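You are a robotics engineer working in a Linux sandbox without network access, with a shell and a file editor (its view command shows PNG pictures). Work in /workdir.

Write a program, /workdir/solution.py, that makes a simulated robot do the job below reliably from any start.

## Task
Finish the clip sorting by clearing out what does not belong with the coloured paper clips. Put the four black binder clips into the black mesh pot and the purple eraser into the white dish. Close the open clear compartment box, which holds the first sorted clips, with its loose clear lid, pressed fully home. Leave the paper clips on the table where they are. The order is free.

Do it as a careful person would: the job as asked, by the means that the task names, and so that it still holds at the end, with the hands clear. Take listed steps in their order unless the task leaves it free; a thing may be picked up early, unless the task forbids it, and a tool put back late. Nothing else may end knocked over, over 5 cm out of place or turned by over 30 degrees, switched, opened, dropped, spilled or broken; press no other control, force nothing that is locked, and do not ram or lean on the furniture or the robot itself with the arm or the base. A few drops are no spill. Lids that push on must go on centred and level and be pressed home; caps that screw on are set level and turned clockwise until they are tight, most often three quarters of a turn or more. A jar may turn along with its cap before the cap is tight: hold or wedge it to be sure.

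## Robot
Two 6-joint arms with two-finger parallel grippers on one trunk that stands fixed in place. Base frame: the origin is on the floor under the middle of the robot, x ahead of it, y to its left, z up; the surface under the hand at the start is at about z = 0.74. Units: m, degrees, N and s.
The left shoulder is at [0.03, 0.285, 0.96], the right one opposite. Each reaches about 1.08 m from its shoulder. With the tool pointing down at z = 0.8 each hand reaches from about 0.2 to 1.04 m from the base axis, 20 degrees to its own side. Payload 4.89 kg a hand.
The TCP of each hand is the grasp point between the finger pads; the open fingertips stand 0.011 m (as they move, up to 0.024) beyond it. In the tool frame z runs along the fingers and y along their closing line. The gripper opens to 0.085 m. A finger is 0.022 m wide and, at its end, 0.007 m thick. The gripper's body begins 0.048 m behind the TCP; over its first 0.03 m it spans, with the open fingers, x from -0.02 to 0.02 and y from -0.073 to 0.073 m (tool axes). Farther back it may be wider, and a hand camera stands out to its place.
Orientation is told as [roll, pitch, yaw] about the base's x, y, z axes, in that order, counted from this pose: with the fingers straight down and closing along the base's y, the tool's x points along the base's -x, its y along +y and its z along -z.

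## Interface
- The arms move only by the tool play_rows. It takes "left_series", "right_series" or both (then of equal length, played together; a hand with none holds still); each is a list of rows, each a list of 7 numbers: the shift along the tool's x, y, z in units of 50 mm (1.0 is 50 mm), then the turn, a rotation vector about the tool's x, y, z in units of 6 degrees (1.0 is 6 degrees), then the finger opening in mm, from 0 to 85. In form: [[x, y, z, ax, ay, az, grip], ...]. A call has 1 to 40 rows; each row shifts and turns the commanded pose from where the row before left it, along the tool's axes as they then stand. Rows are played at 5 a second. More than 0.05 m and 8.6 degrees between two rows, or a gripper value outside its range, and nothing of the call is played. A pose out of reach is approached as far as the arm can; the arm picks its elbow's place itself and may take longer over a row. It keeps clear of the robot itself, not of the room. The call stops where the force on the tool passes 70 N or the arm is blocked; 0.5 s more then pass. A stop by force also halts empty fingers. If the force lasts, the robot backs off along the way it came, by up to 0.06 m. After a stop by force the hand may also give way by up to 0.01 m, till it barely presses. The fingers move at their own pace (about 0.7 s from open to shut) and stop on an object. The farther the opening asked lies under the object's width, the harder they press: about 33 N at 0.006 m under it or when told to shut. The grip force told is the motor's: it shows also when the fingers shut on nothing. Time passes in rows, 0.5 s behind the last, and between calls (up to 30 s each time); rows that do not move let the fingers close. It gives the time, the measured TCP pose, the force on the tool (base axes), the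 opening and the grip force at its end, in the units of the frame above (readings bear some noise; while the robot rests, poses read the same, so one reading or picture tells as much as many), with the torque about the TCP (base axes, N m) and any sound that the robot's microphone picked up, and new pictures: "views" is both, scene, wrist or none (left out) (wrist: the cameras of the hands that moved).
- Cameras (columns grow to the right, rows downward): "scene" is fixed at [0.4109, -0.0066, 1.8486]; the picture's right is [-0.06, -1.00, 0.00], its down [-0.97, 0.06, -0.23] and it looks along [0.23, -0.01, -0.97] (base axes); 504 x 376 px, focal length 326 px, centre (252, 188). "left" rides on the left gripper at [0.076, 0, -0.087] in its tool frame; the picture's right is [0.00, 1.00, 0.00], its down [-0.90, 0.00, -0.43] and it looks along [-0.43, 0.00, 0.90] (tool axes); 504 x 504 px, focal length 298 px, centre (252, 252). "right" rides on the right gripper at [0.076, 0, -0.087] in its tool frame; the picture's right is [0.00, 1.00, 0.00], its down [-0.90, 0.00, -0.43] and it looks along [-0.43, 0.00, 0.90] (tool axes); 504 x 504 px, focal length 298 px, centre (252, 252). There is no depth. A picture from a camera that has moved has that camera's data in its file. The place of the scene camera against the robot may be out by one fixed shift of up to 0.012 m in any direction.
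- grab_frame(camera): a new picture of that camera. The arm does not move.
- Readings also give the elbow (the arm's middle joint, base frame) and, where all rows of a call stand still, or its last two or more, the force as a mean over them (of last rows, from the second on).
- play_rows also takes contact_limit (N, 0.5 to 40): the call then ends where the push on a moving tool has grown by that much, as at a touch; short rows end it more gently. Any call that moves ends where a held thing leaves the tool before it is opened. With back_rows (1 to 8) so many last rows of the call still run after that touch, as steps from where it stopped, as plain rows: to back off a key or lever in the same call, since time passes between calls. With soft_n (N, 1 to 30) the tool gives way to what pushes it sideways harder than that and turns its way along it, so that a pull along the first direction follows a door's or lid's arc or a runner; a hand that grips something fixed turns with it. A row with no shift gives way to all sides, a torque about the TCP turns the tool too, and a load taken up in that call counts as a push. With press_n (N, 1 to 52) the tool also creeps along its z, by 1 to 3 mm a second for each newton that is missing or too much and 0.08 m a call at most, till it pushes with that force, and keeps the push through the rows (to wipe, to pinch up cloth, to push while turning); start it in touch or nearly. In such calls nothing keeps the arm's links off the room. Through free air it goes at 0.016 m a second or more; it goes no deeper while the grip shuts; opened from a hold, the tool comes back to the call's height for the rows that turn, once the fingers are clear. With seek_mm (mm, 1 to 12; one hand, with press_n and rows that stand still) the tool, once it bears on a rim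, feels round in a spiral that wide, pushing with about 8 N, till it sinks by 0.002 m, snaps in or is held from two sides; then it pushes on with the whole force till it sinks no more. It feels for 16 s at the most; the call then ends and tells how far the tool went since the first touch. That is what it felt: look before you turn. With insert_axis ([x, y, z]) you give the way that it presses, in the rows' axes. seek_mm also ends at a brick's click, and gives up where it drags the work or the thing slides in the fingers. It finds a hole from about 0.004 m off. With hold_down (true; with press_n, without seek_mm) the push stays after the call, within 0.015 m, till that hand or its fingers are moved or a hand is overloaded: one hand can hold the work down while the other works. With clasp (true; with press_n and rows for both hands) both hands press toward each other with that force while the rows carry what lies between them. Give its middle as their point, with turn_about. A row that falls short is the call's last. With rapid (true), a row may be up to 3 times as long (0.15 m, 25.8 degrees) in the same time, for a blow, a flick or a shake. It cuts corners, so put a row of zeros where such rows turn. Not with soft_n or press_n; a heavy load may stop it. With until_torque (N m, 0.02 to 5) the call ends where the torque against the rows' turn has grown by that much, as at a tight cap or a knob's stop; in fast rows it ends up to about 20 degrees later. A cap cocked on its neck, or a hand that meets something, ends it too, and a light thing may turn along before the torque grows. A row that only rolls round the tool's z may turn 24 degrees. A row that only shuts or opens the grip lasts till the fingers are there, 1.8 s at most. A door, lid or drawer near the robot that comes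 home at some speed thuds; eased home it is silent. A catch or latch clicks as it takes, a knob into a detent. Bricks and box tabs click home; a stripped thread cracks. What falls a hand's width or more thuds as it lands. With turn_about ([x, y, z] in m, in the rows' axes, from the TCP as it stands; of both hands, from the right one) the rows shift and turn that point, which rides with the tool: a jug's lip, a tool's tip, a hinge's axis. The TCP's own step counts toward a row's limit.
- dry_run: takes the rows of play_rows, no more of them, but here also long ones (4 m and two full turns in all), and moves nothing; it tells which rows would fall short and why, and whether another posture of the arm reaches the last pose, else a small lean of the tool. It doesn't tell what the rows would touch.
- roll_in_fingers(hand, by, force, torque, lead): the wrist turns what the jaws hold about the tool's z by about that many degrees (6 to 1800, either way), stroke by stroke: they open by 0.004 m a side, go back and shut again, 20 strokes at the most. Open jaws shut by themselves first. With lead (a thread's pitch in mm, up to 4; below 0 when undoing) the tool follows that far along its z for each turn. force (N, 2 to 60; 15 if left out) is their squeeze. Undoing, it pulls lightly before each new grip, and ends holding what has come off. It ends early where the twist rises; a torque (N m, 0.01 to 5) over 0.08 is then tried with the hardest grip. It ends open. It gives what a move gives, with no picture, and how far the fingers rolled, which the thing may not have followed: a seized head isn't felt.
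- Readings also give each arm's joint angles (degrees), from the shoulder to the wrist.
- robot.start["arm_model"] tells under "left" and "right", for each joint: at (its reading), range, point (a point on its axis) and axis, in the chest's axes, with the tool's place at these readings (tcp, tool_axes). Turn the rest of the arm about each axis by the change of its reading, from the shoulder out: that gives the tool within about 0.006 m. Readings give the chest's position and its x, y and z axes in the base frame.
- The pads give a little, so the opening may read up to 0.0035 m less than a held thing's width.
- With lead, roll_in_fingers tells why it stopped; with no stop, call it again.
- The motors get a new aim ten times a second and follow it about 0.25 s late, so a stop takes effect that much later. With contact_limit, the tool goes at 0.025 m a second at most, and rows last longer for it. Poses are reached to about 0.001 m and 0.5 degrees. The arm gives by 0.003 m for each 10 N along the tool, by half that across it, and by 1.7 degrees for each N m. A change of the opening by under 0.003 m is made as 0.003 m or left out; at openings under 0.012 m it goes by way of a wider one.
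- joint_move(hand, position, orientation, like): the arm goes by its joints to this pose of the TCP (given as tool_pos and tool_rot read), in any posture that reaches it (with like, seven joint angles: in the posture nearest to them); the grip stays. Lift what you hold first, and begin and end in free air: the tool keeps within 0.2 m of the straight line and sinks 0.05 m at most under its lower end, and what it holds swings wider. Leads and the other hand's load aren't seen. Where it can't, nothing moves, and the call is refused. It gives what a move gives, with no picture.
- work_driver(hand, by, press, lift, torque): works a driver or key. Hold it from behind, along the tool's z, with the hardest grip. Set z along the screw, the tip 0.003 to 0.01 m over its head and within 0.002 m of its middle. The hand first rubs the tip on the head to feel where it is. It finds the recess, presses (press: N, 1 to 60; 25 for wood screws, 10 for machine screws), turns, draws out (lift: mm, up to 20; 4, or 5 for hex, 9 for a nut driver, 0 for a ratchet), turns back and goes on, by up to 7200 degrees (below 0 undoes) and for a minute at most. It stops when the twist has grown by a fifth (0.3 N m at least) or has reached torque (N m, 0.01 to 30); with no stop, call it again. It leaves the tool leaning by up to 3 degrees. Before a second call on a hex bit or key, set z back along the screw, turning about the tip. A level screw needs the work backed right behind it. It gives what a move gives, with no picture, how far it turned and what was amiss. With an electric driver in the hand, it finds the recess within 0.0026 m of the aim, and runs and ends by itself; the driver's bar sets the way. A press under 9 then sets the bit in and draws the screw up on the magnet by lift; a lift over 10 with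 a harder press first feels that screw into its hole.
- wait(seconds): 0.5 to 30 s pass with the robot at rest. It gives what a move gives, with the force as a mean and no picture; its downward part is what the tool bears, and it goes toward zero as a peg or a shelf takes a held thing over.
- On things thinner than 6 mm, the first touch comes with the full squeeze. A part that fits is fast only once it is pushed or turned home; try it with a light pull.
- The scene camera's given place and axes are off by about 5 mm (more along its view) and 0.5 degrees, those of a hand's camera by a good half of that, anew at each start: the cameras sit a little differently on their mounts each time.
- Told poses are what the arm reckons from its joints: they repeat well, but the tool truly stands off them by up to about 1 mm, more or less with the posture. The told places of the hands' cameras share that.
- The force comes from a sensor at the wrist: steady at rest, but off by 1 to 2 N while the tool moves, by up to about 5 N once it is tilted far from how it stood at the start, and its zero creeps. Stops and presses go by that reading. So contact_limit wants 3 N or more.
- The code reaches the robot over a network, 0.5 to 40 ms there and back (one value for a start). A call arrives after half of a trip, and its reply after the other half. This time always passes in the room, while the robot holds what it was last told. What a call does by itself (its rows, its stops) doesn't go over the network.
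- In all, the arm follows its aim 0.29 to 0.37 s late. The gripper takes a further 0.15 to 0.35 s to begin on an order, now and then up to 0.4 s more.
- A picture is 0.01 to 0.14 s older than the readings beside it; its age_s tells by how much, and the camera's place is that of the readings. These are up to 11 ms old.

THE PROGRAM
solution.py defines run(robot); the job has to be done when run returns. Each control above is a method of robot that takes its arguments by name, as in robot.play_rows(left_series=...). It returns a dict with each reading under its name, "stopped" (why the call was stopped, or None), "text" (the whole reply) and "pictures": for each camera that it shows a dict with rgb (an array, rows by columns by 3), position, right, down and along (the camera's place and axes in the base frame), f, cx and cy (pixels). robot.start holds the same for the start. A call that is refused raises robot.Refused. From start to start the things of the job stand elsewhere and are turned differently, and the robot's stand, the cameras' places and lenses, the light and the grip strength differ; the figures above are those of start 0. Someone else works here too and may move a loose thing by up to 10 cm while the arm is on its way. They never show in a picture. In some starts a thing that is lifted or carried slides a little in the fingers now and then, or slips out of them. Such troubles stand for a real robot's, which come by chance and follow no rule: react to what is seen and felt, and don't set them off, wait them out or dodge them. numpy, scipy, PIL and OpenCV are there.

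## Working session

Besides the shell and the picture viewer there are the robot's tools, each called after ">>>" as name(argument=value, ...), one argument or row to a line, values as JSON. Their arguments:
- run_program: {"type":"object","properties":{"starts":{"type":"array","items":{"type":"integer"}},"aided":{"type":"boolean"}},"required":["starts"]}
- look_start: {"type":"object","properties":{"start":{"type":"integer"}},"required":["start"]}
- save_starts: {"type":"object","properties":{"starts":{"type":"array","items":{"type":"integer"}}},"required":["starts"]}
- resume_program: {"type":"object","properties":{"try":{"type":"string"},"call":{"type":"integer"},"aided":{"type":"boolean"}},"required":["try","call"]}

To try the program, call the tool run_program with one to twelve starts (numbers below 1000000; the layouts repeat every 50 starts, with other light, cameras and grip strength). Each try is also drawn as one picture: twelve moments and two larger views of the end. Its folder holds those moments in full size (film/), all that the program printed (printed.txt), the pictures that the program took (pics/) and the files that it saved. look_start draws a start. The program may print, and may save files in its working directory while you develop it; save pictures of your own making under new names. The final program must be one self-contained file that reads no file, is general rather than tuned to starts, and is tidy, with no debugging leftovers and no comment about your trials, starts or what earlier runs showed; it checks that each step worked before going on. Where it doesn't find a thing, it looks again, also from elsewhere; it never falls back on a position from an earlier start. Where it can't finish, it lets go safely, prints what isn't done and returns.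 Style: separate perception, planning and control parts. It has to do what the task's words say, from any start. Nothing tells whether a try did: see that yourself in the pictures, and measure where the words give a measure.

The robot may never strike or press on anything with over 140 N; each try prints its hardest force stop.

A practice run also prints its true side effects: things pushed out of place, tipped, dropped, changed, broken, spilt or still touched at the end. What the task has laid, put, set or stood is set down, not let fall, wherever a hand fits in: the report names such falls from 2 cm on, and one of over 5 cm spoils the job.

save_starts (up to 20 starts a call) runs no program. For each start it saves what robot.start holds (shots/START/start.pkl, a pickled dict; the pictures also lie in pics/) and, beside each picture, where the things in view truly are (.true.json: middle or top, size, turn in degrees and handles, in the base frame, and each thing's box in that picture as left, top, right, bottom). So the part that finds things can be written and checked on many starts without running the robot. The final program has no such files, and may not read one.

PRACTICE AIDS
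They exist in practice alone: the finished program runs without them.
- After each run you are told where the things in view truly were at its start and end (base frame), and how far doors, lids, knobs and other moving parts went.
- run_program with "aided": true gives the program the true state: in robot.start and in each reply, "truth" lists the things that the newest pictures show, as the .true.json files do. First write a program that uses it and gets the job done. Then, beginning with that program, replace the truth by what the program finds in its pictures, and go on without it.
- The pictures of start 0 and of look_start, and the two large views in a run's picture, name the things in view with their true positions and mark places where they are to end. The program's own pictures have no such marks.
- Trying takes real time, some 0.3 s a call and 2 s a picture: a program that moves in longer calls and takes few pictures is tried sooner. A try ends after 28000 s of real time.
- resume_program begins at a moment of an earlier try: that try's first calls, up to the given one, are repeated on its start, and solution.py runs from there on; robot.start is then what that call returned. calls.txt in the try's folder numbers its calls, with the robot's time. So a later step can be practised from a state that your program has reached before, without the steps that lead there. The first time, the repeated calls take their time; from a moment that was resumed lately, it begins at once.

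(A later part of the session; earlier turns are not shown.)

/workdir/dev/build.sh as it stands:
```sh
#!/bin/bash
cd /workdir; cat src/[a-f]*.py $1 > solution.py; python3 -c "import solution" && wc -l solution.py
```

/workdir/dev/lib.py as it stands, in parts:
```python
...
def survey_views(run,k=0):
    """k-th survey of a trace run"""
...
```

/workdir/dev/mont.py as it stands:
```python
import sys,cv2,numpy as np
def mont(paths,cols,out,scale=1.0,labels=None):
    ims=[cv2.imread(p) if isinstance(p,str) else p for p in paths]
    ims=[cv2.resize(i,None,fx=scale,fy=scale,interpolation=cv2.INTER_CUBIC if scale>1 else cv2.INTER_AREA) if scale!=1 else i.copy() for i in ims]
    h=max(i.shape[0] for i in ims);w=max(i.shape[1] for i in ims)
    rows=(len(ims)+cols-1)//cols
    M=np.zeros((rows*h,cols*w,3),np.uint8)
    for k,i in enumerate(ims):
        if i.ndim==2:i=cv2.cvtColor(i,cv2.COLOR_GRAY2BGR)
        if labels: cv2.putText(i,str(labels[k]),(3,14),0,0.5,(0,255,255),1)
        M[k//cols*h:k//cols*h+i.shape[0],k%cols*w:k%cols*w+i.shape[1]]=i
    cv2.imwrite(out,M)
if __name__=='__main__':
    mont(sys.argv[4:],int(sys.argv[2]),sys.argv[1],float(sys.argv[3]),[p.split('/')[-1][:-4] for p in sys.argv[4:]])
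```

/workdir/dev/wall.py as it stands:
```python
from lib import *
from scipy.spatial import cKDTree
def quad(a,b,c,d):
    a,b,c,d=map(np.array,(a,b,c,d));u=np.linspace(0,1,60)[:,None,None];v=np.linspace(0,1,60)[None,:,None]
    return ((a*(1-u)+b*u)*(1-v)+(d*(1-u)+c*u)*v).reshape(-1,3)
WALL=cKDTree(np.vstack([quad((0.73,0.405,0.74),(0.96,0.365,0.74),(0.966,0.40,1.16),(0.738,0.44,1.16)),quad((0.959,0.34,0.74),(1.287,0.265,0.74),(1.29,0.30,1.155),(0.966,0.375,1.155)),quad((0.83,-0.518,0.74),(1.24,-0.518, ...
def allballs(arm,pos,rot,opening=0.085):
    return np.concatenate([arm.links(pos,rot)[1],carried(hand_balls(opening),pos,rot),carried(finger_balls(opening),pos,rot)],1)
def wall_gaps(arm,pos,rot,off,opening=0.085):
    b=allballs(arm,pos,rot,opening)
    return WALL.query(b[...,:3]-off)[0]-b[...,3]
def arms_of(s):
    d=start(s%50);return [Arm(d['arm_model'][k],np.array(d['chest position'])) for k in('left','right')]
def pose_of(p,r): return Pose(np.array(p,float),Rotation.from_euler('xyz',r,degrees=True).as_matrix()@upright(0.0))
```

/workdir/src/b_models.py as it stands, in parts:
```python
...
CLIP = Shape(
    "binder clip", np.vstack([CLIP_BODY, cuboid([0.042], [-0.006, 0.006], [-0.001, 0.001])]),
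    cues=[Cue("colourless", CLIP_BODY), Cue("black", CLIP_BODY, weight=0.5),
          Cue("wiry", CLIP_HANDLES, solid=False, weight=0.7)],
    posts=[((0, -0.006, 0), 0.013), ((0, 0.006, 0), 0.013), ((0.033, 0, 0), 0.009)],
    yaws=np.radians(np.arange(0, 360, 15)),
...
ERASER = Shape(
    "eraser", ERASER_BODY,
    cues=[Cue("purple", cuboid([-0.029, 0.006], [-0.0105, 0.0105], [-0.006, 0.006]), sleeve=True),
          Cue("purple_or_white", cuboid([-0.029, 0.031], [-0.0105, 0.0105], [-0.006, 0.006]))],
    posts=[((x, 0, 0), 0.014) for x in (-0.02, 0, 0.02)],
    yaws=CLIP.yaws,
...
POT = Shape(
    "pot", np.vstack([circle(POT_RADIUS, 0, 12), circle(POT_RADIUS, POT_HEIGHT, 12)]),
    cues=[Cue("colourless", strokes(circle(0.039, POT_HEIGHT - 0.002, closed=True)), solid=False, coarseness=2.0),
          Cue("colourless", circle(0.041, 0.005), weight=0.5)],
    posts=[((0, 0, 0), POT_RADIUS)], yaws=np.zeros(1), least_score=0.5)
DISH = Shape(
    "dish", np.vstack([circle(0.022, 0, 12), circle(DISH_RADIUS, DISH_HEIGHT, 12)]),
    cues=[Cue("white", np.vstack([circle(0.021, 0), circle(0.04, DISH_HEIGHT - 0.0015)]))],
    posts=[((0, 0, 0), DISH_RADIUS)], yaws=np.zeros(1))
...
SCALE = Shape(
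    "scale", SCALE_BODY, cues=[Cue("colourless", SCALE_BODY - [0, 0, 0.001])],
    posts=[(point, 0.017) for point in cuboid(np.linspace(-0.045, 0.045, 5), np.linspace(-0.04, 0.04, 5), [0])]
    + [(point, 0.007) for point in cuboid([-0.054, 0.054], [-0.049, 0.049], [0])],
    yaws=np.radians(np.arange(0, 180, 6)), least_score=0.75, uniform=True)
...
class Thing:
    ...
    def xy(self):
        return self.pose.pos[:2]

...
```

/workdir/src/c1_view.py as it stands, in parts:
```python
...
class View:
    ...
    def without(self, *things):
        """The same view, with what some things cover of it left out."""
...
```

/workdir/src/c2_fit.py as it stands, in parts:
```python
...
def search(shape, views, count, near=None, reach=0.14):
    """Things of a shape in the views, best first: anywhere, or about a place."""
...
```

View /workdir/view/z.png

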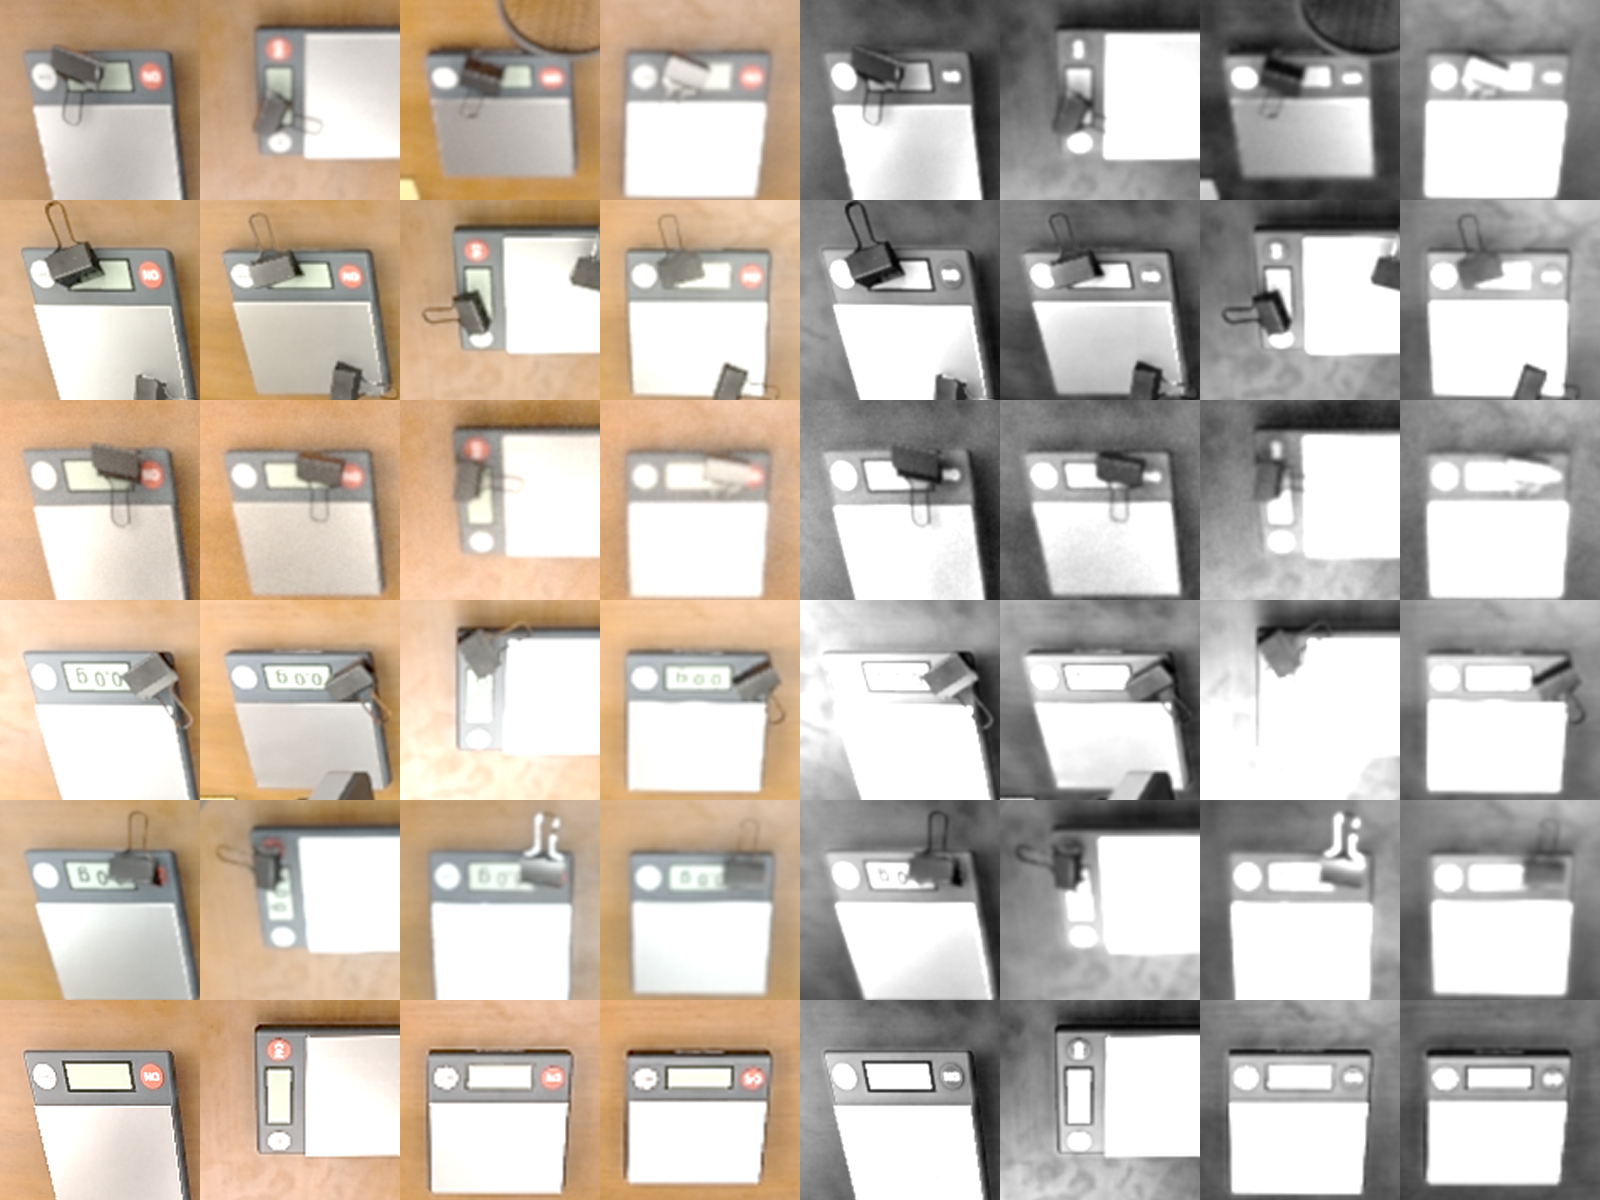

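```bash
cd /workdir/dev; cat > t62.py <<'E'
from lib import *
for a in sys.argv[1:]:
    run,k=a.split(':');V=survey_views(run,int(k))
    op=[x for sh in (POT,DISH,ERASER,SCALE) for x in search(sh,V,4)[:1]]
    print(a,[(t.xy.round(2).tolist(),round(float(t.score),2)) for t in search(CLIP,[v.without(*op) for v in V],14)],flush=True)
E
(python3 t62.py 063_start414:2 063_start418:3 063_start410:1 062_start416:0 060_start416:3 060_start419:0 > /tmp/a.txt 2>&1 &); timeout 570 python3 clear.py now > /tmp/clear.txt 2>&1; cat /tmp/a.txt; cat /tmp/clear.txt
```

```text
063_start414:2 [([0.82, -0.1], 0.93), ([0.75, 0.25], 0.92), ([1.28, 0.05], 0.71)]
063_start418:3 [([0.84, -0.11], 0.87), ([0.78, 0.26], 0.82), ([1.28, 0.0], 0.7)]
063_start410:1 [([0.89, -0.06], 0.94), ([0.71, 0.03], 0.9), ([0.86, 0.23], 0.89), ([0.72, -0.21], 0.67)]
062_start416:0 [([1.28, -0.05], 0.7), ([0.64, -0.36], 0.62)]
060_start416:3 [([1.28, -0.05], 0.72), ([1.28, 0.15], 0.64), ([0.63, -0.36], 0.64)]
060_start419:0 [([0.92, -0.09], 0.93), ([0.73, 0.02], 0.92), ([0.87, -0.05], 0.9), ([0.91, 0.22], 0.88)]
028_start123 80 L0 | R0 | R0 | L1 | L5>R2
028_start124 64 L0 | R0 | R0 | L0 | L6>R0
028_start125 74 R0 | R0 | R0 | R2 | R1
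028_start128 72 L0 | R0 | R0 | L0 | L5~R1
028_start129 60 R0 | R0 | R0 | L0 | R2
028_start151 43 R0 | L0 | R0 | L0 | R0
028_start152 72 R0 | R0 | R0 | L1 | L8>R3
028_start170 85 R0 | R0 | R0 | R0 | L7~R2
028_start176 71 R0 | R0 | R0 | R0 | L9~R3
028_start177 94 R0 | R0 | R0 | R0 | L7~R2
029_start153 70 R0 | R0 | L0 | L1 | L2
029_start154 72 R0 | R0 | R0 | L1 | R1
029_start155 82 R0 | R0 | R0 | R5~L1 | R1
029_start156 54 L0 | L0 | L0 | L0 | R1
029_start157 81 R0 | R0 | R0 | R1 | L5>R0
029_start159 55 R0 | R0 | R0 | L0 | L5>R1
029_start160 78 L0 | L0 | R0 | L1 | R1
029_start161 61 L0 | L0 | R0 | L1 | R1
029_start162 62 L0 | L0 | L0 | R2 | R0
029_start163 61 R0 | R0 | R0 | L1 | R1
031_start156 82 L0 | L0 | L0 | R1 | R1
031_start164 43 L0 | L0 | R0 | L0 | L2
031_start165 50 R0 | R0 | R0 | L1 | R0
031_start166 75 R0 | R0 | R0 | R3 | R1
031_start167 91 R0 | R1 | R0 | R0 | R1
031_start168 93 L0 | L0 | R0 | R1 | R1
031_start169 75 L0 | R0 | R0 | L1 | R0
031_start200 69 R0 | L0 | L0 | L1 | L10~L5>R0
031_start72 128 R4 | R0 | R0 | R0 | R0
031_start79 80 R0 | R0 | R0 | L0 | R2
035_start203 70 R0 | R0 | L0 | L1 | L2
035_start204 72 R0 | R0 | R0 | L1 | R1
035_start205 96 R0 | R0 | R0 | R5~L1 | R1
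035_start208 69 R0 | R0 | R0 | L1 | L5>R1
035_start209 62 R0 | R0 | R0 | L0 | L5>R1
035_start210 72 L0 | L0 | R0 | L1 | R1
035_start211 61 L0 | L0 | R0 | L1 | R6
035_start218 93 L0 | L0 | R0 | R1 | R1
035_start219 73 L0 | R0 | R0 | L1 | R0
035_start220 85 R0 | R0 | R0 | R0 | L7~R2
036_start30 67 R0 | R0 | R0 | R3 | R1
036_start31 129 L0 | L0 | R0 | R0 | R0
036_start32 83 R0 | R0 | R0 | R0 | L3
036_start33 84 R0 | R0 | R0 | R1 | R0
036_start34 83 R0 | R0 | R0 | L1 | R2
036_start35 89 R0 | R0 | R0 | R0 | R1
036_start36 84 R0 | L0 | R0 | L0 | R1
036_start37 55 L0 | R0 | R0 | R2 | R1
036_start38 86 L0 | R0 | R0 | R1 | L2
036_start39 93 L0 | L0 | R0 | L0 | R1
037_start40 83 L0 | R0 | L0 | L1 | L0
037_start41 67 R0 | R0 | R0 | R1 | L4>R0
037_start42 67 R0 | L0 | R0 | L11~L4 | L5>R1
037_start43 82 L0 | R0 | R1 | L0 | L1
037_start44 46 L0 | L0 | R0 | L1 | L3
037_start45 45 R0 | R0 | R0 | L1 | L17~L7~R2
037_start46 62 L0 | R0 | R0 | L0 | L6>R0
037_start47 82 R0 | R0 | R0 | L0 | R2
037_start48 44 L0 | L0 | R0 | L4~L0 | R1
037_start49 68 L0 | L0 | R0 | L1 | R1
SUM gaps [43. 43. 44. 45. 46. 50. 54. 55. 55. 60. 61. 61.] relays,slides,fails [11. 12.  0.]
```

```bash
cd /workdir; dev/build.sh; cp solution.py dev/final_v4.py; python3 -m pyflakes solution.py 2>/dev/null; awk 'length>120' solution.py | wc -l
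```

```text
1823 solution.py
0
```

>>> run_program(
  starts=[420,421,422,423,424,425,426,427,428,429],
)

```text
start 420: the program ran to its end; ended at 453 s after 192 calls; force stops 0; side effects: none; picture: runs/064_start420/film.png
truly, at the start (base frame, m): compartment box middle [0.49, 0.053, 0.75], turned -90.0 degrees; binder clip middle [0.844, -0.208, 0.748], turned -5.0 degrees; pen pot middle [0.535, -0.365, 0.789], turned -174.0 degrees; binder clip middle [0.775, -0.098, 0.748], turned -41.0 degrees; binder clip middle [0.823, 0.147, 0.748], turned -40.0 degrees; binder clip middle [0.673, -0.047, 0.748], turned -94.0 degrees; eraser middle [0.989, 0.131, 0.746], turned 74.0 degrees; weighing dish middle [0.877, -0.327, 0.752], turned 85.0 degrees; paper clip middle [0.503, 0.08, 0.743], turned -90.0 degrees; paper clip middle [0.477, 0.081, 0.743], turned -90.0 degrees; paper clip middle [0.503, 0.019, 0.743], turned -90.0 degrees; paper clip middle [0.477, 0.019, 0.743], turned -90.0 degrees; tare key middle [0.718, -0.375, 0.757], slid to -0.0 (shut 0.0, open 0.002); power key middle [0.718, -0.295, 0.757], slid to -0.0 (shut 0.0, open 0.002); counting scale middle [0.76, -0.335, 0.751], turned -90.0 degrees; pick-up magnet middle [0.75, -0.56, 0.77], turned -90.0 degrees
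truly, at the end (base frame, m): compartment box middle [0.495, 0.048, 0.75], turned -90.0 degrees; binder clip middle [0.53, -0.366, 0.752], turned -36.0 degrees; pen pot middle [0.53, -0.366, 0.789], turned 179.0 degrees; binder clip middle [0.541, -0.363, 0.761], turned -64.0 degrees; binder clip middle [0.518, -0.373, 0.789], turned -66.0 degrees; binder clip middle [0.528, -0.361, 0.758], turned -132.0 degrees; eraser middle [0.877, -0.328, 0.761], turned -18.0 degrees; weighing dish middle [0.878, -0.327, 0.752], turned 85.0 degrees
truly, parts that move: tare key slides from 0 (shut) to 2 (open) mm: -0 at the start, -0 to -0 on the way, -0 at the end; power key slides from 0 (shut) to 2 (open) mm: -0 at the start, -0 to -0 on the way, -0 at the end; blue-edged board turns from 4 (shut) to -50 (open) degrees: 0 at the start, 0 to 0 on the way, 0 at the end; wide cable flap turns from 0 (shut) to 100 (open) degrees: -0 at the start, -0 to -0 on the way, -0 at the end; narrow cable flap turns from 0 (shut) to 100 (open) degrees: -0 at the start, -0 to -0 on the way, -0 at the end
The job is done.

start 421: the program ran to its end; ended at 775 s after 324 calls; force stops 0; side effects: none; picture: runs/064_start421/film.png
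truly, at the start (base frame, m): compartment box middle [0.49, 0.103, 0.75], turned -90.0 degrees; binder clip middle [0.872, -0.105, 0.748], turned 112.0 degrees; pen pot middle [0.687, -0.138, 0.789], turned 104.0 degrees; binder clip middle [0.819, -0.027, 0.748], turned -122.0 degrees; binder clip middle [0.878, 0.204, 0.748], turned -44.0 degrees; binder clip middle [0.655, 0.021, 0.748], turned -69.0 degrees; eraser middle [0.732, 0.241, 0.746], turned -17.0 degrees; weighing dish middle [0.915, -0.2, 0.752], turned 145.0 degrees; paper clip middle [0.503, 0.13, 0.743], turned -90.0 degrees; paper clip middle [0.477, 0.131, 0.743], turned -90.0 degrees; paper clip middle [0.503, 0.069, 0.743], turned -90.0 degrees; paper clip middle [0.477, 0.069, 0.743], turned -90.0 degrees; box lid middle [0.54, -0.06, 0.743], turned -90.0 degrees; power key middle [0.718, -0.245, 0.757], slid to -0.0 (shut 0.0, open 0.002); tare key middle [0.718, -0.325, 0.757], slid to -0.0 (shut 0.0, open 0.002); counting scale middle [0.76, -0.285, 0.751], turned -90.0 degrees
truly, at the end (base frame, m): compartment box middle [0.495, 0.098, 0.75], turned -90.0 degrees; binder clip middle [0.694, -0.145, 0.763], turned 100.0 degrees; pen pot middle [0.69, -0.139, 0.789], turned 94.0 degrees; binder clip middle [0.691, -0.132, 0.759], turned -176.0 degrees; binder clip middle [0.699, -0.139, 0.773], turned -64.0 degrees; binder clip middle [0.692, -0.137, 0.752], turned -85.0 degrees; eraser middle [0.916, -0.202, 0.763], turned -45.0 degrees; weighing dish middle [0.916, -0.202, 0.752], turned 144.0 degrees
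truly, parts that move: power key slides from 0 (shut) to 2 (open) mm: -0 at the start, -0 to -0 on the way, -0 at the end; tare key slides from 0 (shut) to 2 (open) mm: -0 at the start, -0 to -0 on the way, -0 at the end; blue-edged board turns from 4 (shut) to -50 (open) degrees: 0 at the start, 0 to 0 on the way, 0 at the end
Looking again, since the binder clip slipped from the fingers.
Looking again, since the binder clip slipped from the fingers.
Looking again, since the eraser slipped from the fingers.
The job is done.

start 422: the program ran to its end; ended at 452 s after 196 calls; force stops 0; side effects: none; picture: runs/064_start422/film.png
truly, at the start (base frame, m): compartment box middle [0.49, 0.053, 0.75], turned -90.0 degrees; binder clip middle [0.89, -0.14, 0.748], turned -90.0 degrees; pen pot middle [0.767, -0.181, 0.789], turned 1.0 degrees; binder clip middle [0.754, -0.09, 0.748], turned 68.0 degrees; binder clip middle [0.867, 0.134, 0.748], turned -39.0 degrees; binder clip middle [0.618, -0.039, 0.748], turned 94.0 degrees; eraser middle [0.829, 0.053, 0.746], turned 73.0 degrees; weighing dish middle [1.022, -0.239, 0.752], turned -68.0 degrees; tare key middle [0.718, -0.375, 0.757], slid to -0.0 (shut 0.0, open 0.002); power key middle [0.718, -0.295, 0.757], slid to -0.0 (shut 0.0, open 0.002); counting scale middle [0.76, -0.335, 0.751], turned -90.0 degrees; paper clip middle [0.503, 0.08, 0.743], turned -90.0 degrees; paper clip middle [0.477, 0.081, 0.743], turned -90.0 degrees; pick-up magnet middle [0.75, -0.56, 0.77], turned -90.0 degrees; paper clip middle [0.503, 0.019, 0.743], turned -90.0 degrees; paper clip middle [0.477, 0.019, 0.743], turned -90.0 degrees
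truly, at the end (base frame, m): compartment box middle [0.49, 0.052, 0.75], turned -91.0 degrees; binder clip middle [0.766, -0.174, 0.759], turned -85.0 degrees; pen pot middle [0.771, -0.179, 0.789], turned -2.0 degrees; binder clip middle [0.775, -0.173, 0.752], turned 31.0 degrees; binder clip middle [0.773, -0.187, 0.778], turned -38.0 degrees; binder clip middle [0.764, -0.173, 0.769], turned 94.0 degrees; eraser middle [1.02, -0.239, 0.762], turned 12.0 degrees; weighing dish middle [1.019, -0.239, 0.752], turned -67.0 degrees
truly, parts that move: tare key slides from 0 (shut) to 2 (open) mm: -0 at the start, -0 to -0 on the way, -0 at the end; power key slides from 0 (shut) to 2 (open) mm: -0 at the start, -0 to -0 on the way, -0 at the end; wide cable flap turns from 0 (shut) to 100 (open) degrees: -0 at the start, -0 to -0 on the way, -0 at the end; blue-edged board turns from 4 (shut) to -50 (open) degrees: 0 at the start, 0 to 0 on the way, 0 at the end
The job is done.

start 423: the program ran to its end; ended at 518 s after 220 calls; force stops 0; side effects: none; picture: runs/064_start423/film.png
truly, at the start (base frame, m): compartment box middle [0.49, 0.153, 0.75], turned -90.0 degrees; binder clip middle [0.89, -0.04, 0.748], turned -90.0 degrees; pen pot middle [0.694, -0.028, 0.789], turned -72.0 degrees; binder clip middle [0.75, 0.056, 0.748], turned 81.0 degrees; binder clip middle [0.776, 0.301, 0.748], turned 34.0 degrees; binder clip middle [0.562, 0.084, 0.748], turned 45.0 degrees; eraser middle [0.797, -0.028, 0.746], turned 12.0 degrees; weighing dish middle [1.062, -0.077, 0.752], turned 67.0 degrees; power key middle [0.718, -0.195, 0.757], slid to -0.0 (shut 0.0, open 0.002); box lid middle [0.54, -0.01, 0.743],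 turned -90.0 degrees; paper clip middle [0.503, 0.18, 0.743], turned -90.0 degrees; tare key middle [0.718, -0.275, 0.757], slid to -0.0 (shut 0.0, open 0.002); paper clip middle [0.477, 0.181, 0.743], turned -90.0 degrees; paper clip middle [0.503, 0.119, 0.743], turned -90.0 degrees; counting scale middle [0.76, -0.235, 0.751], turned -90.0 degrees; paper clip middle [0.477, 0.119, 0.743], turned -90.0 degrees
truly, at the end (base frame, m): compartment box middle [0.495, 0.148, 0.75], turned -90.0 degrees; binder clip middle [0.69, -0.025, 0.765], turned -88.0 degrees; pen pot middle [0.693, -0.032, 0.789], turned -67.0 degrees; binder clip middle [0.694, -0.044, 0.752], turned 107.0 degrees; binder clip middle [0.692, -0.021, 0.771], turned 12.0 degrees; binder clip middle [0.683, -0.033, 0.756], turned 6.0 degrees; eraser middle [1.064, -0.075, 0.761], turned -68.0 degrees; weighing dish middle [1.062, -0.077, 0.752], turned 67.0 degrees
truly, parts that move: power key slides from 0 (shut) to 2 (open) mm: -0 at the start, -0 to -0 on the way, -0 at the end; tare key slides from 0 (shut) to 2 (open) mm: -0 at the start, -0 to -0 on the way, -0 at the end
The job is done.

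start 424: the program ran to its end; ended at 551 s after 235 calls; force stops 0; side effects: none; picture: runs/064_start424/film.png
truly, at the start (base frame, m): compartment box middle [0.49, 0.153, 0.75], turned -90.0 degrees; binder clip middle [0.894, -0.164, 0.748], turned -131.0 degrees; pen pot middle [0.593, -0.28, 0.789], turned -107.0 degrees; binder clip middle [0.747, -0.009, 0.748], turned -76.0 degrees; binder clip middle [0.842, 0.205, 0.748], turned -102.0 degrees; binder clip middle [0.652, 0.046, 0.748], turned 96.0 degrees; eraser middle [0.97, 0.258, 0.746], turned 119.0 degrees; weighing dish middle [0.993, -0.156, 0.752], turned -167.0 degrees; paper clip middle [0.503, 0.18, 0.743], turned -90.0 degrees; tare key middle [0.718, -0.275, 0.757], slid to -0.0 (shut 0.0, open 0.002); power key middle [0.718, -0.195, 0.757], slid to -0.0 (shut 0.0, open 0.002); paper clip middle [0.477, 0.181, 0.743], turned -90.0 degrees; paper clip middle [0.503, 0.119, 0.743], turned -90.0 degrees; box lid middle [0.54, -0.01, 0.743], turned -90.0 degrees; paper clip middle [0.477, 0.119, 0.743], turned -90.0 degrees; counting scale middle [0.76, -0.235, 0.751], turned -90.0 degrees
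truly, at the end (base frame, m): compartment box middle [0.495, 0.148, 0.75], turned -90.0 degrees; binder clip middle [0.593, -0.288, 0.76], turned -152.0 degrees; pen pot middle [0.591, -0.28, 0.789], turned -105.0 degrees; binder clip middle [0.594, -0.282, 0.752], turned -99.0 degrees; binder clip middle [0.601, -0.285, 0.78], turned -131.0 degrees; binder clip middle [0.598, -0.28, 0.771], turned 68.0 degrees; eraser middle [0.993, -0.156, 0.761], turned 167.0 degrees; weighing dish middle [0.992, -0.156, 0.752], turned -167.0 degrees
truly, parts that move: tare key slides from 0 (shut) to 2 (open) mm: -0 at the start, -0 to -0 on the way, -0 at the end; power key slides from 0 (shut) to 2 (open) mm: -0 at the start, -0 to -0 on the way, -0 at the end; blue-edged board turns from 4 (shut) to -50 (open) degrees: 0 at the start, 0 to 0 on the way, 0 at the end; wide cable flap turns from 0 (shut) to 100 (open) degrees: -0 at the start, -0 to -0 on the way, -0 at the end; narrow cable flap turns from 0 (shut) to 100 (open) degrees: -0 at the start, -0 to -0 on the way, -0 at the end
Looking again, since the binder clip slipped from the fingers.
The job is done.

start 425: the program ran to its end; ended at 508 s after 220 calls; force stops 0; side effects: none; picture: runs/064_start425/film.png
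truly, at the start (base frame, m): compartment box middle [0.49, 0.103, 0.75], turned -90.0 degrees; binder clip middle [0.89, -0.09, 0.748], turned -90.0 degrees; pen pot middle [0.575, -0.338, 0.789], turned -69.0 degrees; binder clip middle [0.773, -0.016, 0.748], turned 168.0 degrees; binder clip middle [0.825, 0.258, 0.748], turned 146.0 degrees; binder clip middle [0.67, 0.051, 0.748], turned -46.0 degrees; eraser middle [0.74, -0.111, 0.746], turned 54.0 degrees; weighing dish middle [1.058, -0.278, 0.752], turned 28.0 degrees; paper clip middle [0.503, 0.13, 0.743], turned -90.0 degrees; paper clip middle [0.477, 0.131, 0.743], turned -90.0 degrees; paper clip middle [0.503, 0.069, 0.743], turned -90.0 degrees; paper clip middle [0.477, 0.069, 0.743], turned -90.0 degrees; box lid middle [0.54, -0.06, 0.743], turned -90.0 degrees; power key middle [0.718, -0.245, 0.757], slid to -0.0 (shut 0.0, open 0.002)
truly, at the end (base frame, m): compartment box middle [0.495, 0.098, 0.75], turned -90.0 degrees; binder clip middle [0.576, -0.33, 0.759], turned 171.0 degrees; pen pot middle [0.57, -0.333, 0.789], turned -75.0 degrees; binder clip middle [0.573, -0.344, 0.767], turned 111.0 degrees; binder clip middle [0.567, -0.346, 0.777], turned 93.0 degrees; binder clip middle [0.577, -0.334, 0.752], turned -88.0 degrees; eraser middle [1.06, -0.28, 0.761], turned -24.0 degrees; weighing dish middle [1.059, -0.279, 0.752], turned 29.0 degrees
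truly, parts that move: power key slides from 0 (shut) to 2 (open) mm: -0 at the start, -0 to -0 on the way, -0 at the end; blue-edged board turns from 4 (shut) to -50 (open) degrees: 0 at the start, 0 to 0 on the way, 0 at the end; tare key slides from 0 (shut) to 2 (open) mm: -0 at the start, -0 to -0 on the way, -0 at the end
Looking again, since the binder clip slipped from the fingers.
The job is done.

start 426: the program ran to its end; ended at 785 s after 334 calls; force stops 0; side effects: none; picture: runs/064_start426/film.png
truly, at the start (base frame, m): compartment box middle [0.49, 0.053, 0.75], turned -90.0 degrees; binder clip middle [0.833, -0.118, 0.748], turned 23.0 degrees; pen pot middle [0.604, -0.379, 0.789], turned -176.0 degrees; binder clip middle [0.765, -0.048, 0.748], turned 58.0 degrees; binder clip middle [0.809, 0.17, 0.748], turned -92.0 degrees; binder clip middle [0.61, -0.033, 0.748], turned -130.0 degrees; eraser middle [1.012, 0.095, 0.746], turned -55.0 degrees; weighing dish middle [0.949, -0.289, 0.752], turned 39.0 degrees; paper clip middle [0.503, 0.08, 0.743], turned -90.0 degrees; paper clip middle [0.477, 0.081, 0.743], turned -90.0 degrees; box lid middle [0.54, -0.11, 0.743], turned -90.0 degrees; paper clip middle [0.503, 0.019, 0.743], turned -90.0 degrees; paper clip middle [0.477, 0.019, 0.743], turned -90.0 degrees; power key middle [0.718, -0.295, 0.757], slid to -0.0 (shut 0.0, open 0.002); tare key middle [0.718, -0.375, 0.757], slid to -0.0 (shut 0.0, open 0.002); counting scale middle [0.76, -0.335, 0.751], turned -90.0 degrees
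truly, at the end (base frame, m): compartment box middle [0.495, 0.048, 0.75], turned -90.0 degrees; binder clip middle [0.61, -0.369, 0.752], turned -18.0 degrees; pen pot middle [0.607, -0.374, 0.789], turned 177.0 degrees; binder clip middle [0.601, -0.382, 0.768], turned 71.0 degrees; binder clip middle [0.601, -0.372, 0.777], turned -111.0 degrees; binder clip middle [0.616, -0.376, 0.757], turned -1.0 degrees; eraser middle [0.949, -0.293, 0.762], turned 16.0 degrees; weighing dish middle [0.949, -0.289, 0.752], turned 39.0 degrees
truly, parts that move: power key slides from 0 (shut) to 2 (open) mm: -0 at the start, -0 to -0 on the way, -0 at the end; tare key slides from 0 (shut) to 2 (open) mm: -0 at the start, -0 to -0 on the way, -0 at the end; blue-edged board turns from 4 (shut) to -50 (open) degrees: 0 at the start, 0 to 0 on the way, 0 at the end; wide cable flap turns from 0 (shut) to 100 (open) degrees: -0 at the start, -0 to -0 on the way, -0 at the end
Looking again, since the binder clip slipped from the fingers.
Looking again, since the binder clip slipped from the fingers.
Looking again, since the binder clip slipped from the fingers.
The job is done.

start 427: the program ran to its end; ended at 451 s after 192 calls; force stops 0; side effects: none; picture: runs/064_start427/film.png
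truly, at the start (base frame, m): compartment box middle [0.49, 0.053, 0.75], turned -90.0 degrees; binder clip middle [0.859, -0.157, 0.748], turned 142.0 degrees; pen pot middle [0.537, -0.208, 0.789], turned 96.0 degrees; binder clip middle [0.787, -0.069, 0.748], turned -30.0 degrees; binder clip middle [0.812, 0.107, 0.748], turned 140.0 degrees; binder clip middle [0.657, -0.031, 0.748], turned -108.0 degrees; eraser middle [0.97, 0.151, 0.746], turned 102.0 degrees; weighing dish middle [0.976, -0.258, 0.752], turned -112.0 degrees; tare key middle [0.718, -0.375, 0.757], slid to -0.0 (shut 0.0, open 0.002); power key middle [0.718, -0.295, 0.757], slid to -0.0 (shut 0.0, open 0.002); counting scale middle [0.76, -0.335, 0.751], turned -90.0 degrees; paper clip middle [0.503, 0.08, 0.743], turned -90.0 degrees; paper clip middle [0.477, 0.081, 0.743], turned -90.0 degrees; paper clip middle [0.503, 0.019, 0.743], turned -90.0 degrees; paper clip middle [0.477, 0.019, 0.743], turned -90.0 degrees; pick-up magnet middle [0.75, -0.56, 0.77], turned -90.0 degrees
truly, at the end (base frame, m): compartment box middle [0.494, 0.048, 0.75], turned -90.0 degrees; binder clip middle [0.542, -0.203, 0.764], turned 115.0 degrees; pen pot middle [0.541, -0.21, 0.789], turned 91.0 degrees; binder clip middle [0.554, -0.212, 0.756], turned -21.0 degrees; binder clip middle [0.532, -0.21, 0.773], turned 111.0 degrees; binder clip middle [0.544, -0.213, 0.752], turned -120.0 degrees; eraser middle [0.974, -0.258, 0.761], turned 76.0 degrees; weighing dish middle [0.976, -0.259, 0.752], turned -111.0 degrees
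truly, parts that move: tare key slides from 0 (shut) to 2 (open) mm: -0 at the start, -0 to -0 on the way, -0 at the end; power key slides from 0 (shut) to 2 (open) mm: -0 at the start, -0 to -0 on the way, -0 at the end; blue-edged board turns from 4 (shut) to -50 (open) degrees: 0 at the start, 0 to 0 on the way, 0 at the end; wide cable flap turns from 0 (shut) to 100 (open) degrees: -0 at the start, -0 to -0 on the way, -0 at the end; narrow cable flap turns from 0 (shut) to 100 (open) degrees: -0 at the start, -0 to -0 on the way, -0 at the end
The job is done.

start 428: the program ran to its end; ended at 476 s after 202 calls; force stops 0; side effects: none; picture: runs/064_start428/film.png
truly, at the start (base frame, m): compartment box middle [0.44, 0.103, 0.75], turned -90.0 degrees; binder clip middle [0.816, -0.163, 0.748], turned 127.0 degrees; pen pot middle [0.661, -0.107, 0.789], turned -104.0 degrees; binder clip middle [0.75, -0.022, 0.748], turned -82.0 degrees; binder clip middle [0.796, 0.132, 0.748], turned 138.0 degrees; binder clip middle [0.667, 0.031, 0.748], turned 164.0 degrees; eraser middle [0.936, 0.175, 0.746], turned -175.0 degrees; weighing dish middle [0.959, -0.274, 0.752], turned 77.0 degrees; power key middle [0.668, -0.245, 0.757], slid to -0.0 (shut 0.0, open 0.002); box lid middle [0.49, -0.06, 0.743], turned -90.0 degrees; tare key middle [0.668, -0.325, 0.757], slid to -0.0 (shut 0.0, open 0.002); paper clip middle [0.453, 0.131, 0.743], turned -90.0 degrees; paper clip middle [0.427, 0.131, 0.743], turned -90.0 degrees; counting scale middle [0.71, -0.285, 0.751], turned -90.0 degrees; paper clip middle [0.453, 0.069, 0.743], turned -90.0 degrees; paper clip middle [0.427, 0.069, 0.743], turned -90.0 degrees
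truly, at the end (base frame, m): compartment box middle [0.445, 0.098, 0.75], turned -90.0 degrees; binder clip middle [0.663, -0.115, 0.761], turned 114.0 degrees; pen pot middle [0.664, -0.102, 0.789], turned -112.0 degrees; binder clip middle [0.668, -0.095, 0.752], turned -96.0 degrees; binder clip middle [0.65, -0.103, 0.772], turned 111.0 degrees; binder clip middle [0.673, -0.104, 0.756], turned 166.0 degrees; eraser middle [0.958, -0.275, 0.763], turned 158.0 degrees; weighing dish middle [0.959, -0.274, 0.752], turned 77.0 degrees
truly, parts that move: power key slides from 0 (shut) to 2 (open) mm: -0 at the start, -0 to -0 on the way, -0 at the end; tare key slides from 0 (shut) to 2 (open) mm: -0 at the start, -0 to -0 on the way, -0 at the end
The job is done.

start 429: the program ran to its end; ended at 442 s after 189 calls; force stops 0; side effects: none; picture: runs/064_start429/film.png
truly, at the start (base frame, m): compartment box middle [0.49, 0.103, 0.75], turned -90.0 degrees; binder clip middle [0.882, -0.149, 0.748], turned 156.0 degrees; pen pot middle [0.667, -0.108, 0.789], turned 24.0 degrees; binder clip middle [0.796, -0.059, 0.748], turned -119.0 degrees; binder clip middle [0.869, 0.118, 0.748], turned -178.0 degrees; binder clip middle [0.716, 0.057, 0.748], turned 26.0 degrees; eraser middle [0.835, 0.222, 0.746], turned -23.0 degrees; weighing dish middle [0.99, -0.228, 0.752], turned -175.0 degrees; paper clip middle [0.503, 0.13, 0.743], turned -90.0 degrees; paper clip middle [0.477, 0.131, 0.743], turned -90.0 degrees; paper clip middle [0.503, 0.069, 0.743], turned -90.0 degrees; tare key middle [0.718, -0.325, 0.757], slid to -0.0 (shut 0.0, open 0.002); paper clip middle [0.477, 0.069, 0.743], turned -90.0 degrees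; power key middle [0.718, -0.245, 0.757], slid to -0.0 (shut 0.0, open 0.002); counting scale middle [0.76, -0.285, 0.751], turned -90.0 degrees; box lid middle [0.54, -0.06, 0.743], turned -90.0 degrees
truly, at the end (base frame, m): compartment box middle [0.495, 0.097, 0.75], turned -90.0 degrees; binder clip middle [0.673, -0.114, 0.767], turned 145.0 degrees; pen pot middle [0.669, -0.106, 0.789], turned 20.0 degrees; binder clip middle [0.673, -0.098, 0.752], turned -117.0 degrees; binder clip middle [0.664, -0.115, 0.777], turned 163.0 degrees; binder clip middle [0.675, -0.11, 0.757], turned -12.0 degrees; eraser middle [0.988, -0.228, 0.762], turned -73.0 degrees; weighing dish middle [0.99, -0.227, 0.752], turned -176.0 degrees
truly, parts that move: tare key slides from 0 (shut) to 2 (open) mm: -0 at the start, -0 to -0 on the way, -0 at the end; power key slides from 0 (shut) to 2 (open) mm: -0 at the start, -0 to -0 on the way, -0 at the end; blue-edged board turns from 4 (shut) to -50 (open) degrees: 0 at the start, 0 to 0 on the way, 0 at the end
The job is done.
```

```bash
cd /workdir; cat dev/endcheck.py; python3 dev/endcheck.py 064_start420:0.495:0.048 064_start421:0.495:0.098 064_start422:0.49:0.052 064_start423:0.495:0.148 064_start424:0.495:0.148 064_start425:0.495:0.098 064_start426:0.495:0.048 064_start427:0.494:0.048 064_start428:0.445:0.098 064_start429:0.495:0.097; sed -n 20,75p runs/064_start422/calls.txt | cut -c1-200
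```

```text
import sys, glob, json, numpy as np, cv2
sys.path.insert(0,'/workdir')
import solution as S
from PIL import Image
def views_of(run):
    out=[]
    for j in sorted(glob.glob(run+'/pics/*.json')):
        d=json.load(open(j))
        if 'scene' in j: continue
        d['rgb']=np.array(Image.open(j[:-4]+'png').convert('RGB'))
        ax=np.column_stack([d['right'],d['down'],d['along']])
        camrot=S.Rotation.from_matrix(ax).as_matrix()
        local=S.Rotation.from_matrix(np.array([[0,1,0],[-0.9012,0,-0.4335],[-0.4335,0,0.9012]]).T).as_matrix()
        rot=camrot@local.T
        tool=S.Pose(np.array(d['position'])-rot@[0.076,0,-0.087],rot)
        out.append((j,S.View(d,tool,0.085)))
    return out
rows=[]
for spec in sys.argv[1:]:
    run,x,y=spec.split(':'); xy=np.array([float(x),float(y)])
    vs=views_of('runs/'+run)[-16:]
    last=[]
    for side in ('left','right'):
        v=[v for j,v in vs if side in j.split('/')[-1]]
        e=S.mount_error(v[2:]); last+=[w.corrected(e) for w in v]
    box=S.BOX.lying(xy,np.pi/2)
    near=S.showing(last,S.BOX,box,6)
    # height of the lid's outline by all near views
    best=None
    for z0 in (0.015,0.017,0.019,0.021,0.024):
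        f=S.refine(S.LID,box.raised(z0),near,np.diag([.001,.001,.001,.02,.02,.02]),0.002,400)
        if best is None or f.score>best.score: best=f
    tilt=np.degrees(np.arccos(best.pose.rot[2,2]))
    print(run,'lid underside z-table %.4f tilt %.1f off %.4f score %.2f'%(best.pose.pos[2]-S.TABLE,tilt,np.linalg.norm(best.xy-xy),best.score),flush=True)
    tiles=[]
    for v in near[:2]:
        c=v.camera.project(box.pos+[0,0,.012]); r=0.065*v.camera.scale(box.pos)
        M=np.array([[125/r,0,125-c[0]*125/r],[0,125/r,125-c[1]*125/r]])
        tiles.append(cv2.warpAffine(v.rgb,M,(250,250),flags=cv2.INTER_CUBIC))
    t=np.vstack(tiles+[np.zeros((250,250,3),np.uint8)]*(2-len(tiles))).copy(); cv2.putText(t,run[-2:],(4,16),0,.55,(255,255,0),2)
    rows.append(t)
while len(rows)%5: rows.append(np.zeros_like(rows[0]))
Image.fromarray(np.vstack([np.hstack(rows[i:i+5]) for i in range(0,len(rows),5)])).save('dev/endcheck.png')
064_start420 lid underside z-table 0.0160 tilt 1.0 off 0.0016 score 0.66
064_start421 lid underside z-table 0.0163 tilt 1.2 off 0.0025 score 0.74
064_start422 lid underside z-table 0.0159 tilt 0.8 off 0.0026 score 0.64
064_start423 lid underside z-table 0.0157 tilt 1.1 off 0.0014 score 0.67
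064_start424 lid underside z-table 0.0146 tilt 0.8 off 0.0016 score 0.69
064_start425 lid underside z-table 0.0146 tilt 1.0 off 0.0024 score 0.60
064_start426 lid underside z-table 0.0160 tilt 0.1 off 0.0015 score 0.65
064_start427 lid underside z-table 0.0170 tilt 0.6 off 0.0029 score 0.65
064_start428 lid underside z-table 0.0161 tilt 0.5 off 0.0034 score 0.66
064_start429 lid underside z-table 0.0152 tilt 0.5 off 0.0037 score 0.74
20 38.0 s play_rows
21 40.7 s play_rows
22 41.5 s play_rows
23 42.8 s play_rows
24 42.8 s grab_frame
25 44.6 s play_rows
26 44.7 s grab_frame
27 47.1 s play_rows
28 47.1 s grab_frame
29 49.0 s play_rows
30 49.0 s grab_frame
31 50.3 s play_rows
32 50.3 s grab_frame
33 54.7 s play_rows
34 54.8 s grab_frame
35 62.2 s play_rows
36 62.2 s grab_frame
37 66.1 s play_rows
38 66.1 s grab_frame
39 98.9 s play_rows
40 105.2 s play_rows
41 105.2 s grab_frame
42 106.5 s play_rows
43 110.7 s play_rows
44 111.5 s play_rows
45 113.8 s play_rows
46 115.7 s play_rows
47 115.7 s grab_frame
48 118.9 s play_rows
49 119.0 s grab_frame
50 120.3 s play_rows
51 124.1 s play_rows
52 126.8 s play_rows
53 131.5 s play_rows
54 132.9 s play_rows
55 134.1 s play_rows
56 134.2 s grab_frame
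57 135.5 s play_rows
58 139.5 s play_rows
59 142.2 s play_rows
60 147.0 s play_rows
61 148.5 s play_rows
62 150.3 s play_rows
63 152.2 s play_rows
64 154.0 s play_rows
65 155.1 s play_rows
66 161.7 s play_rows
67 170.7 s play_rows
68 172.1 s play_rows
69 172.1 s grab_frame
70 176.4 s play_rows
71 176.4 s grab_frame
72 180.9 s play_rows
73 180.9 s grab_frame
74 183.5 s play_rows
75 187.0 s play_rows
```

View /workdir/dev/endcheck.png

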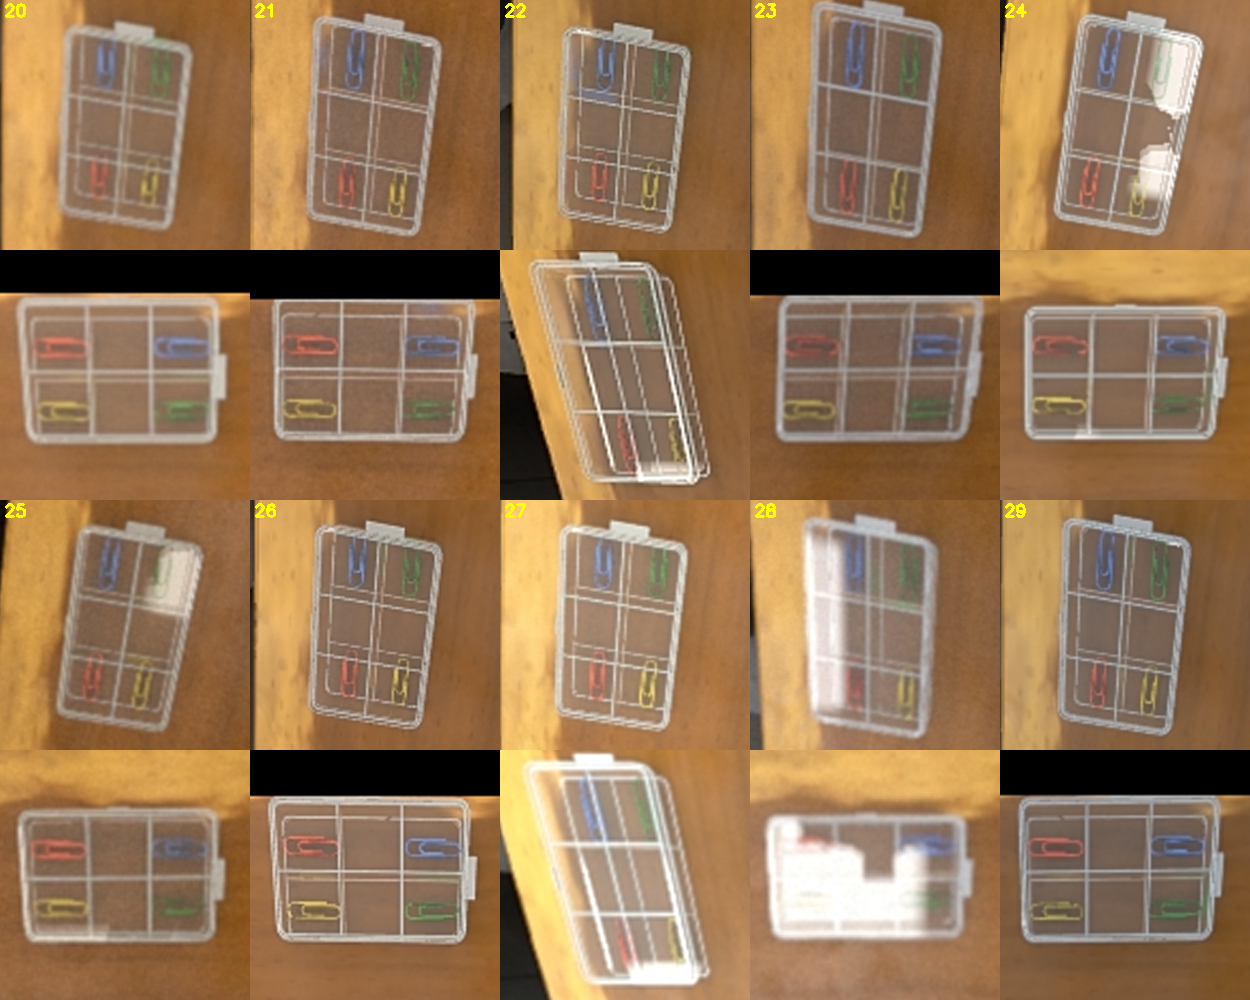

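```bash
cd /workdir; dev/build.sh dev/trace.py
```

```text
1876 solution.py
```

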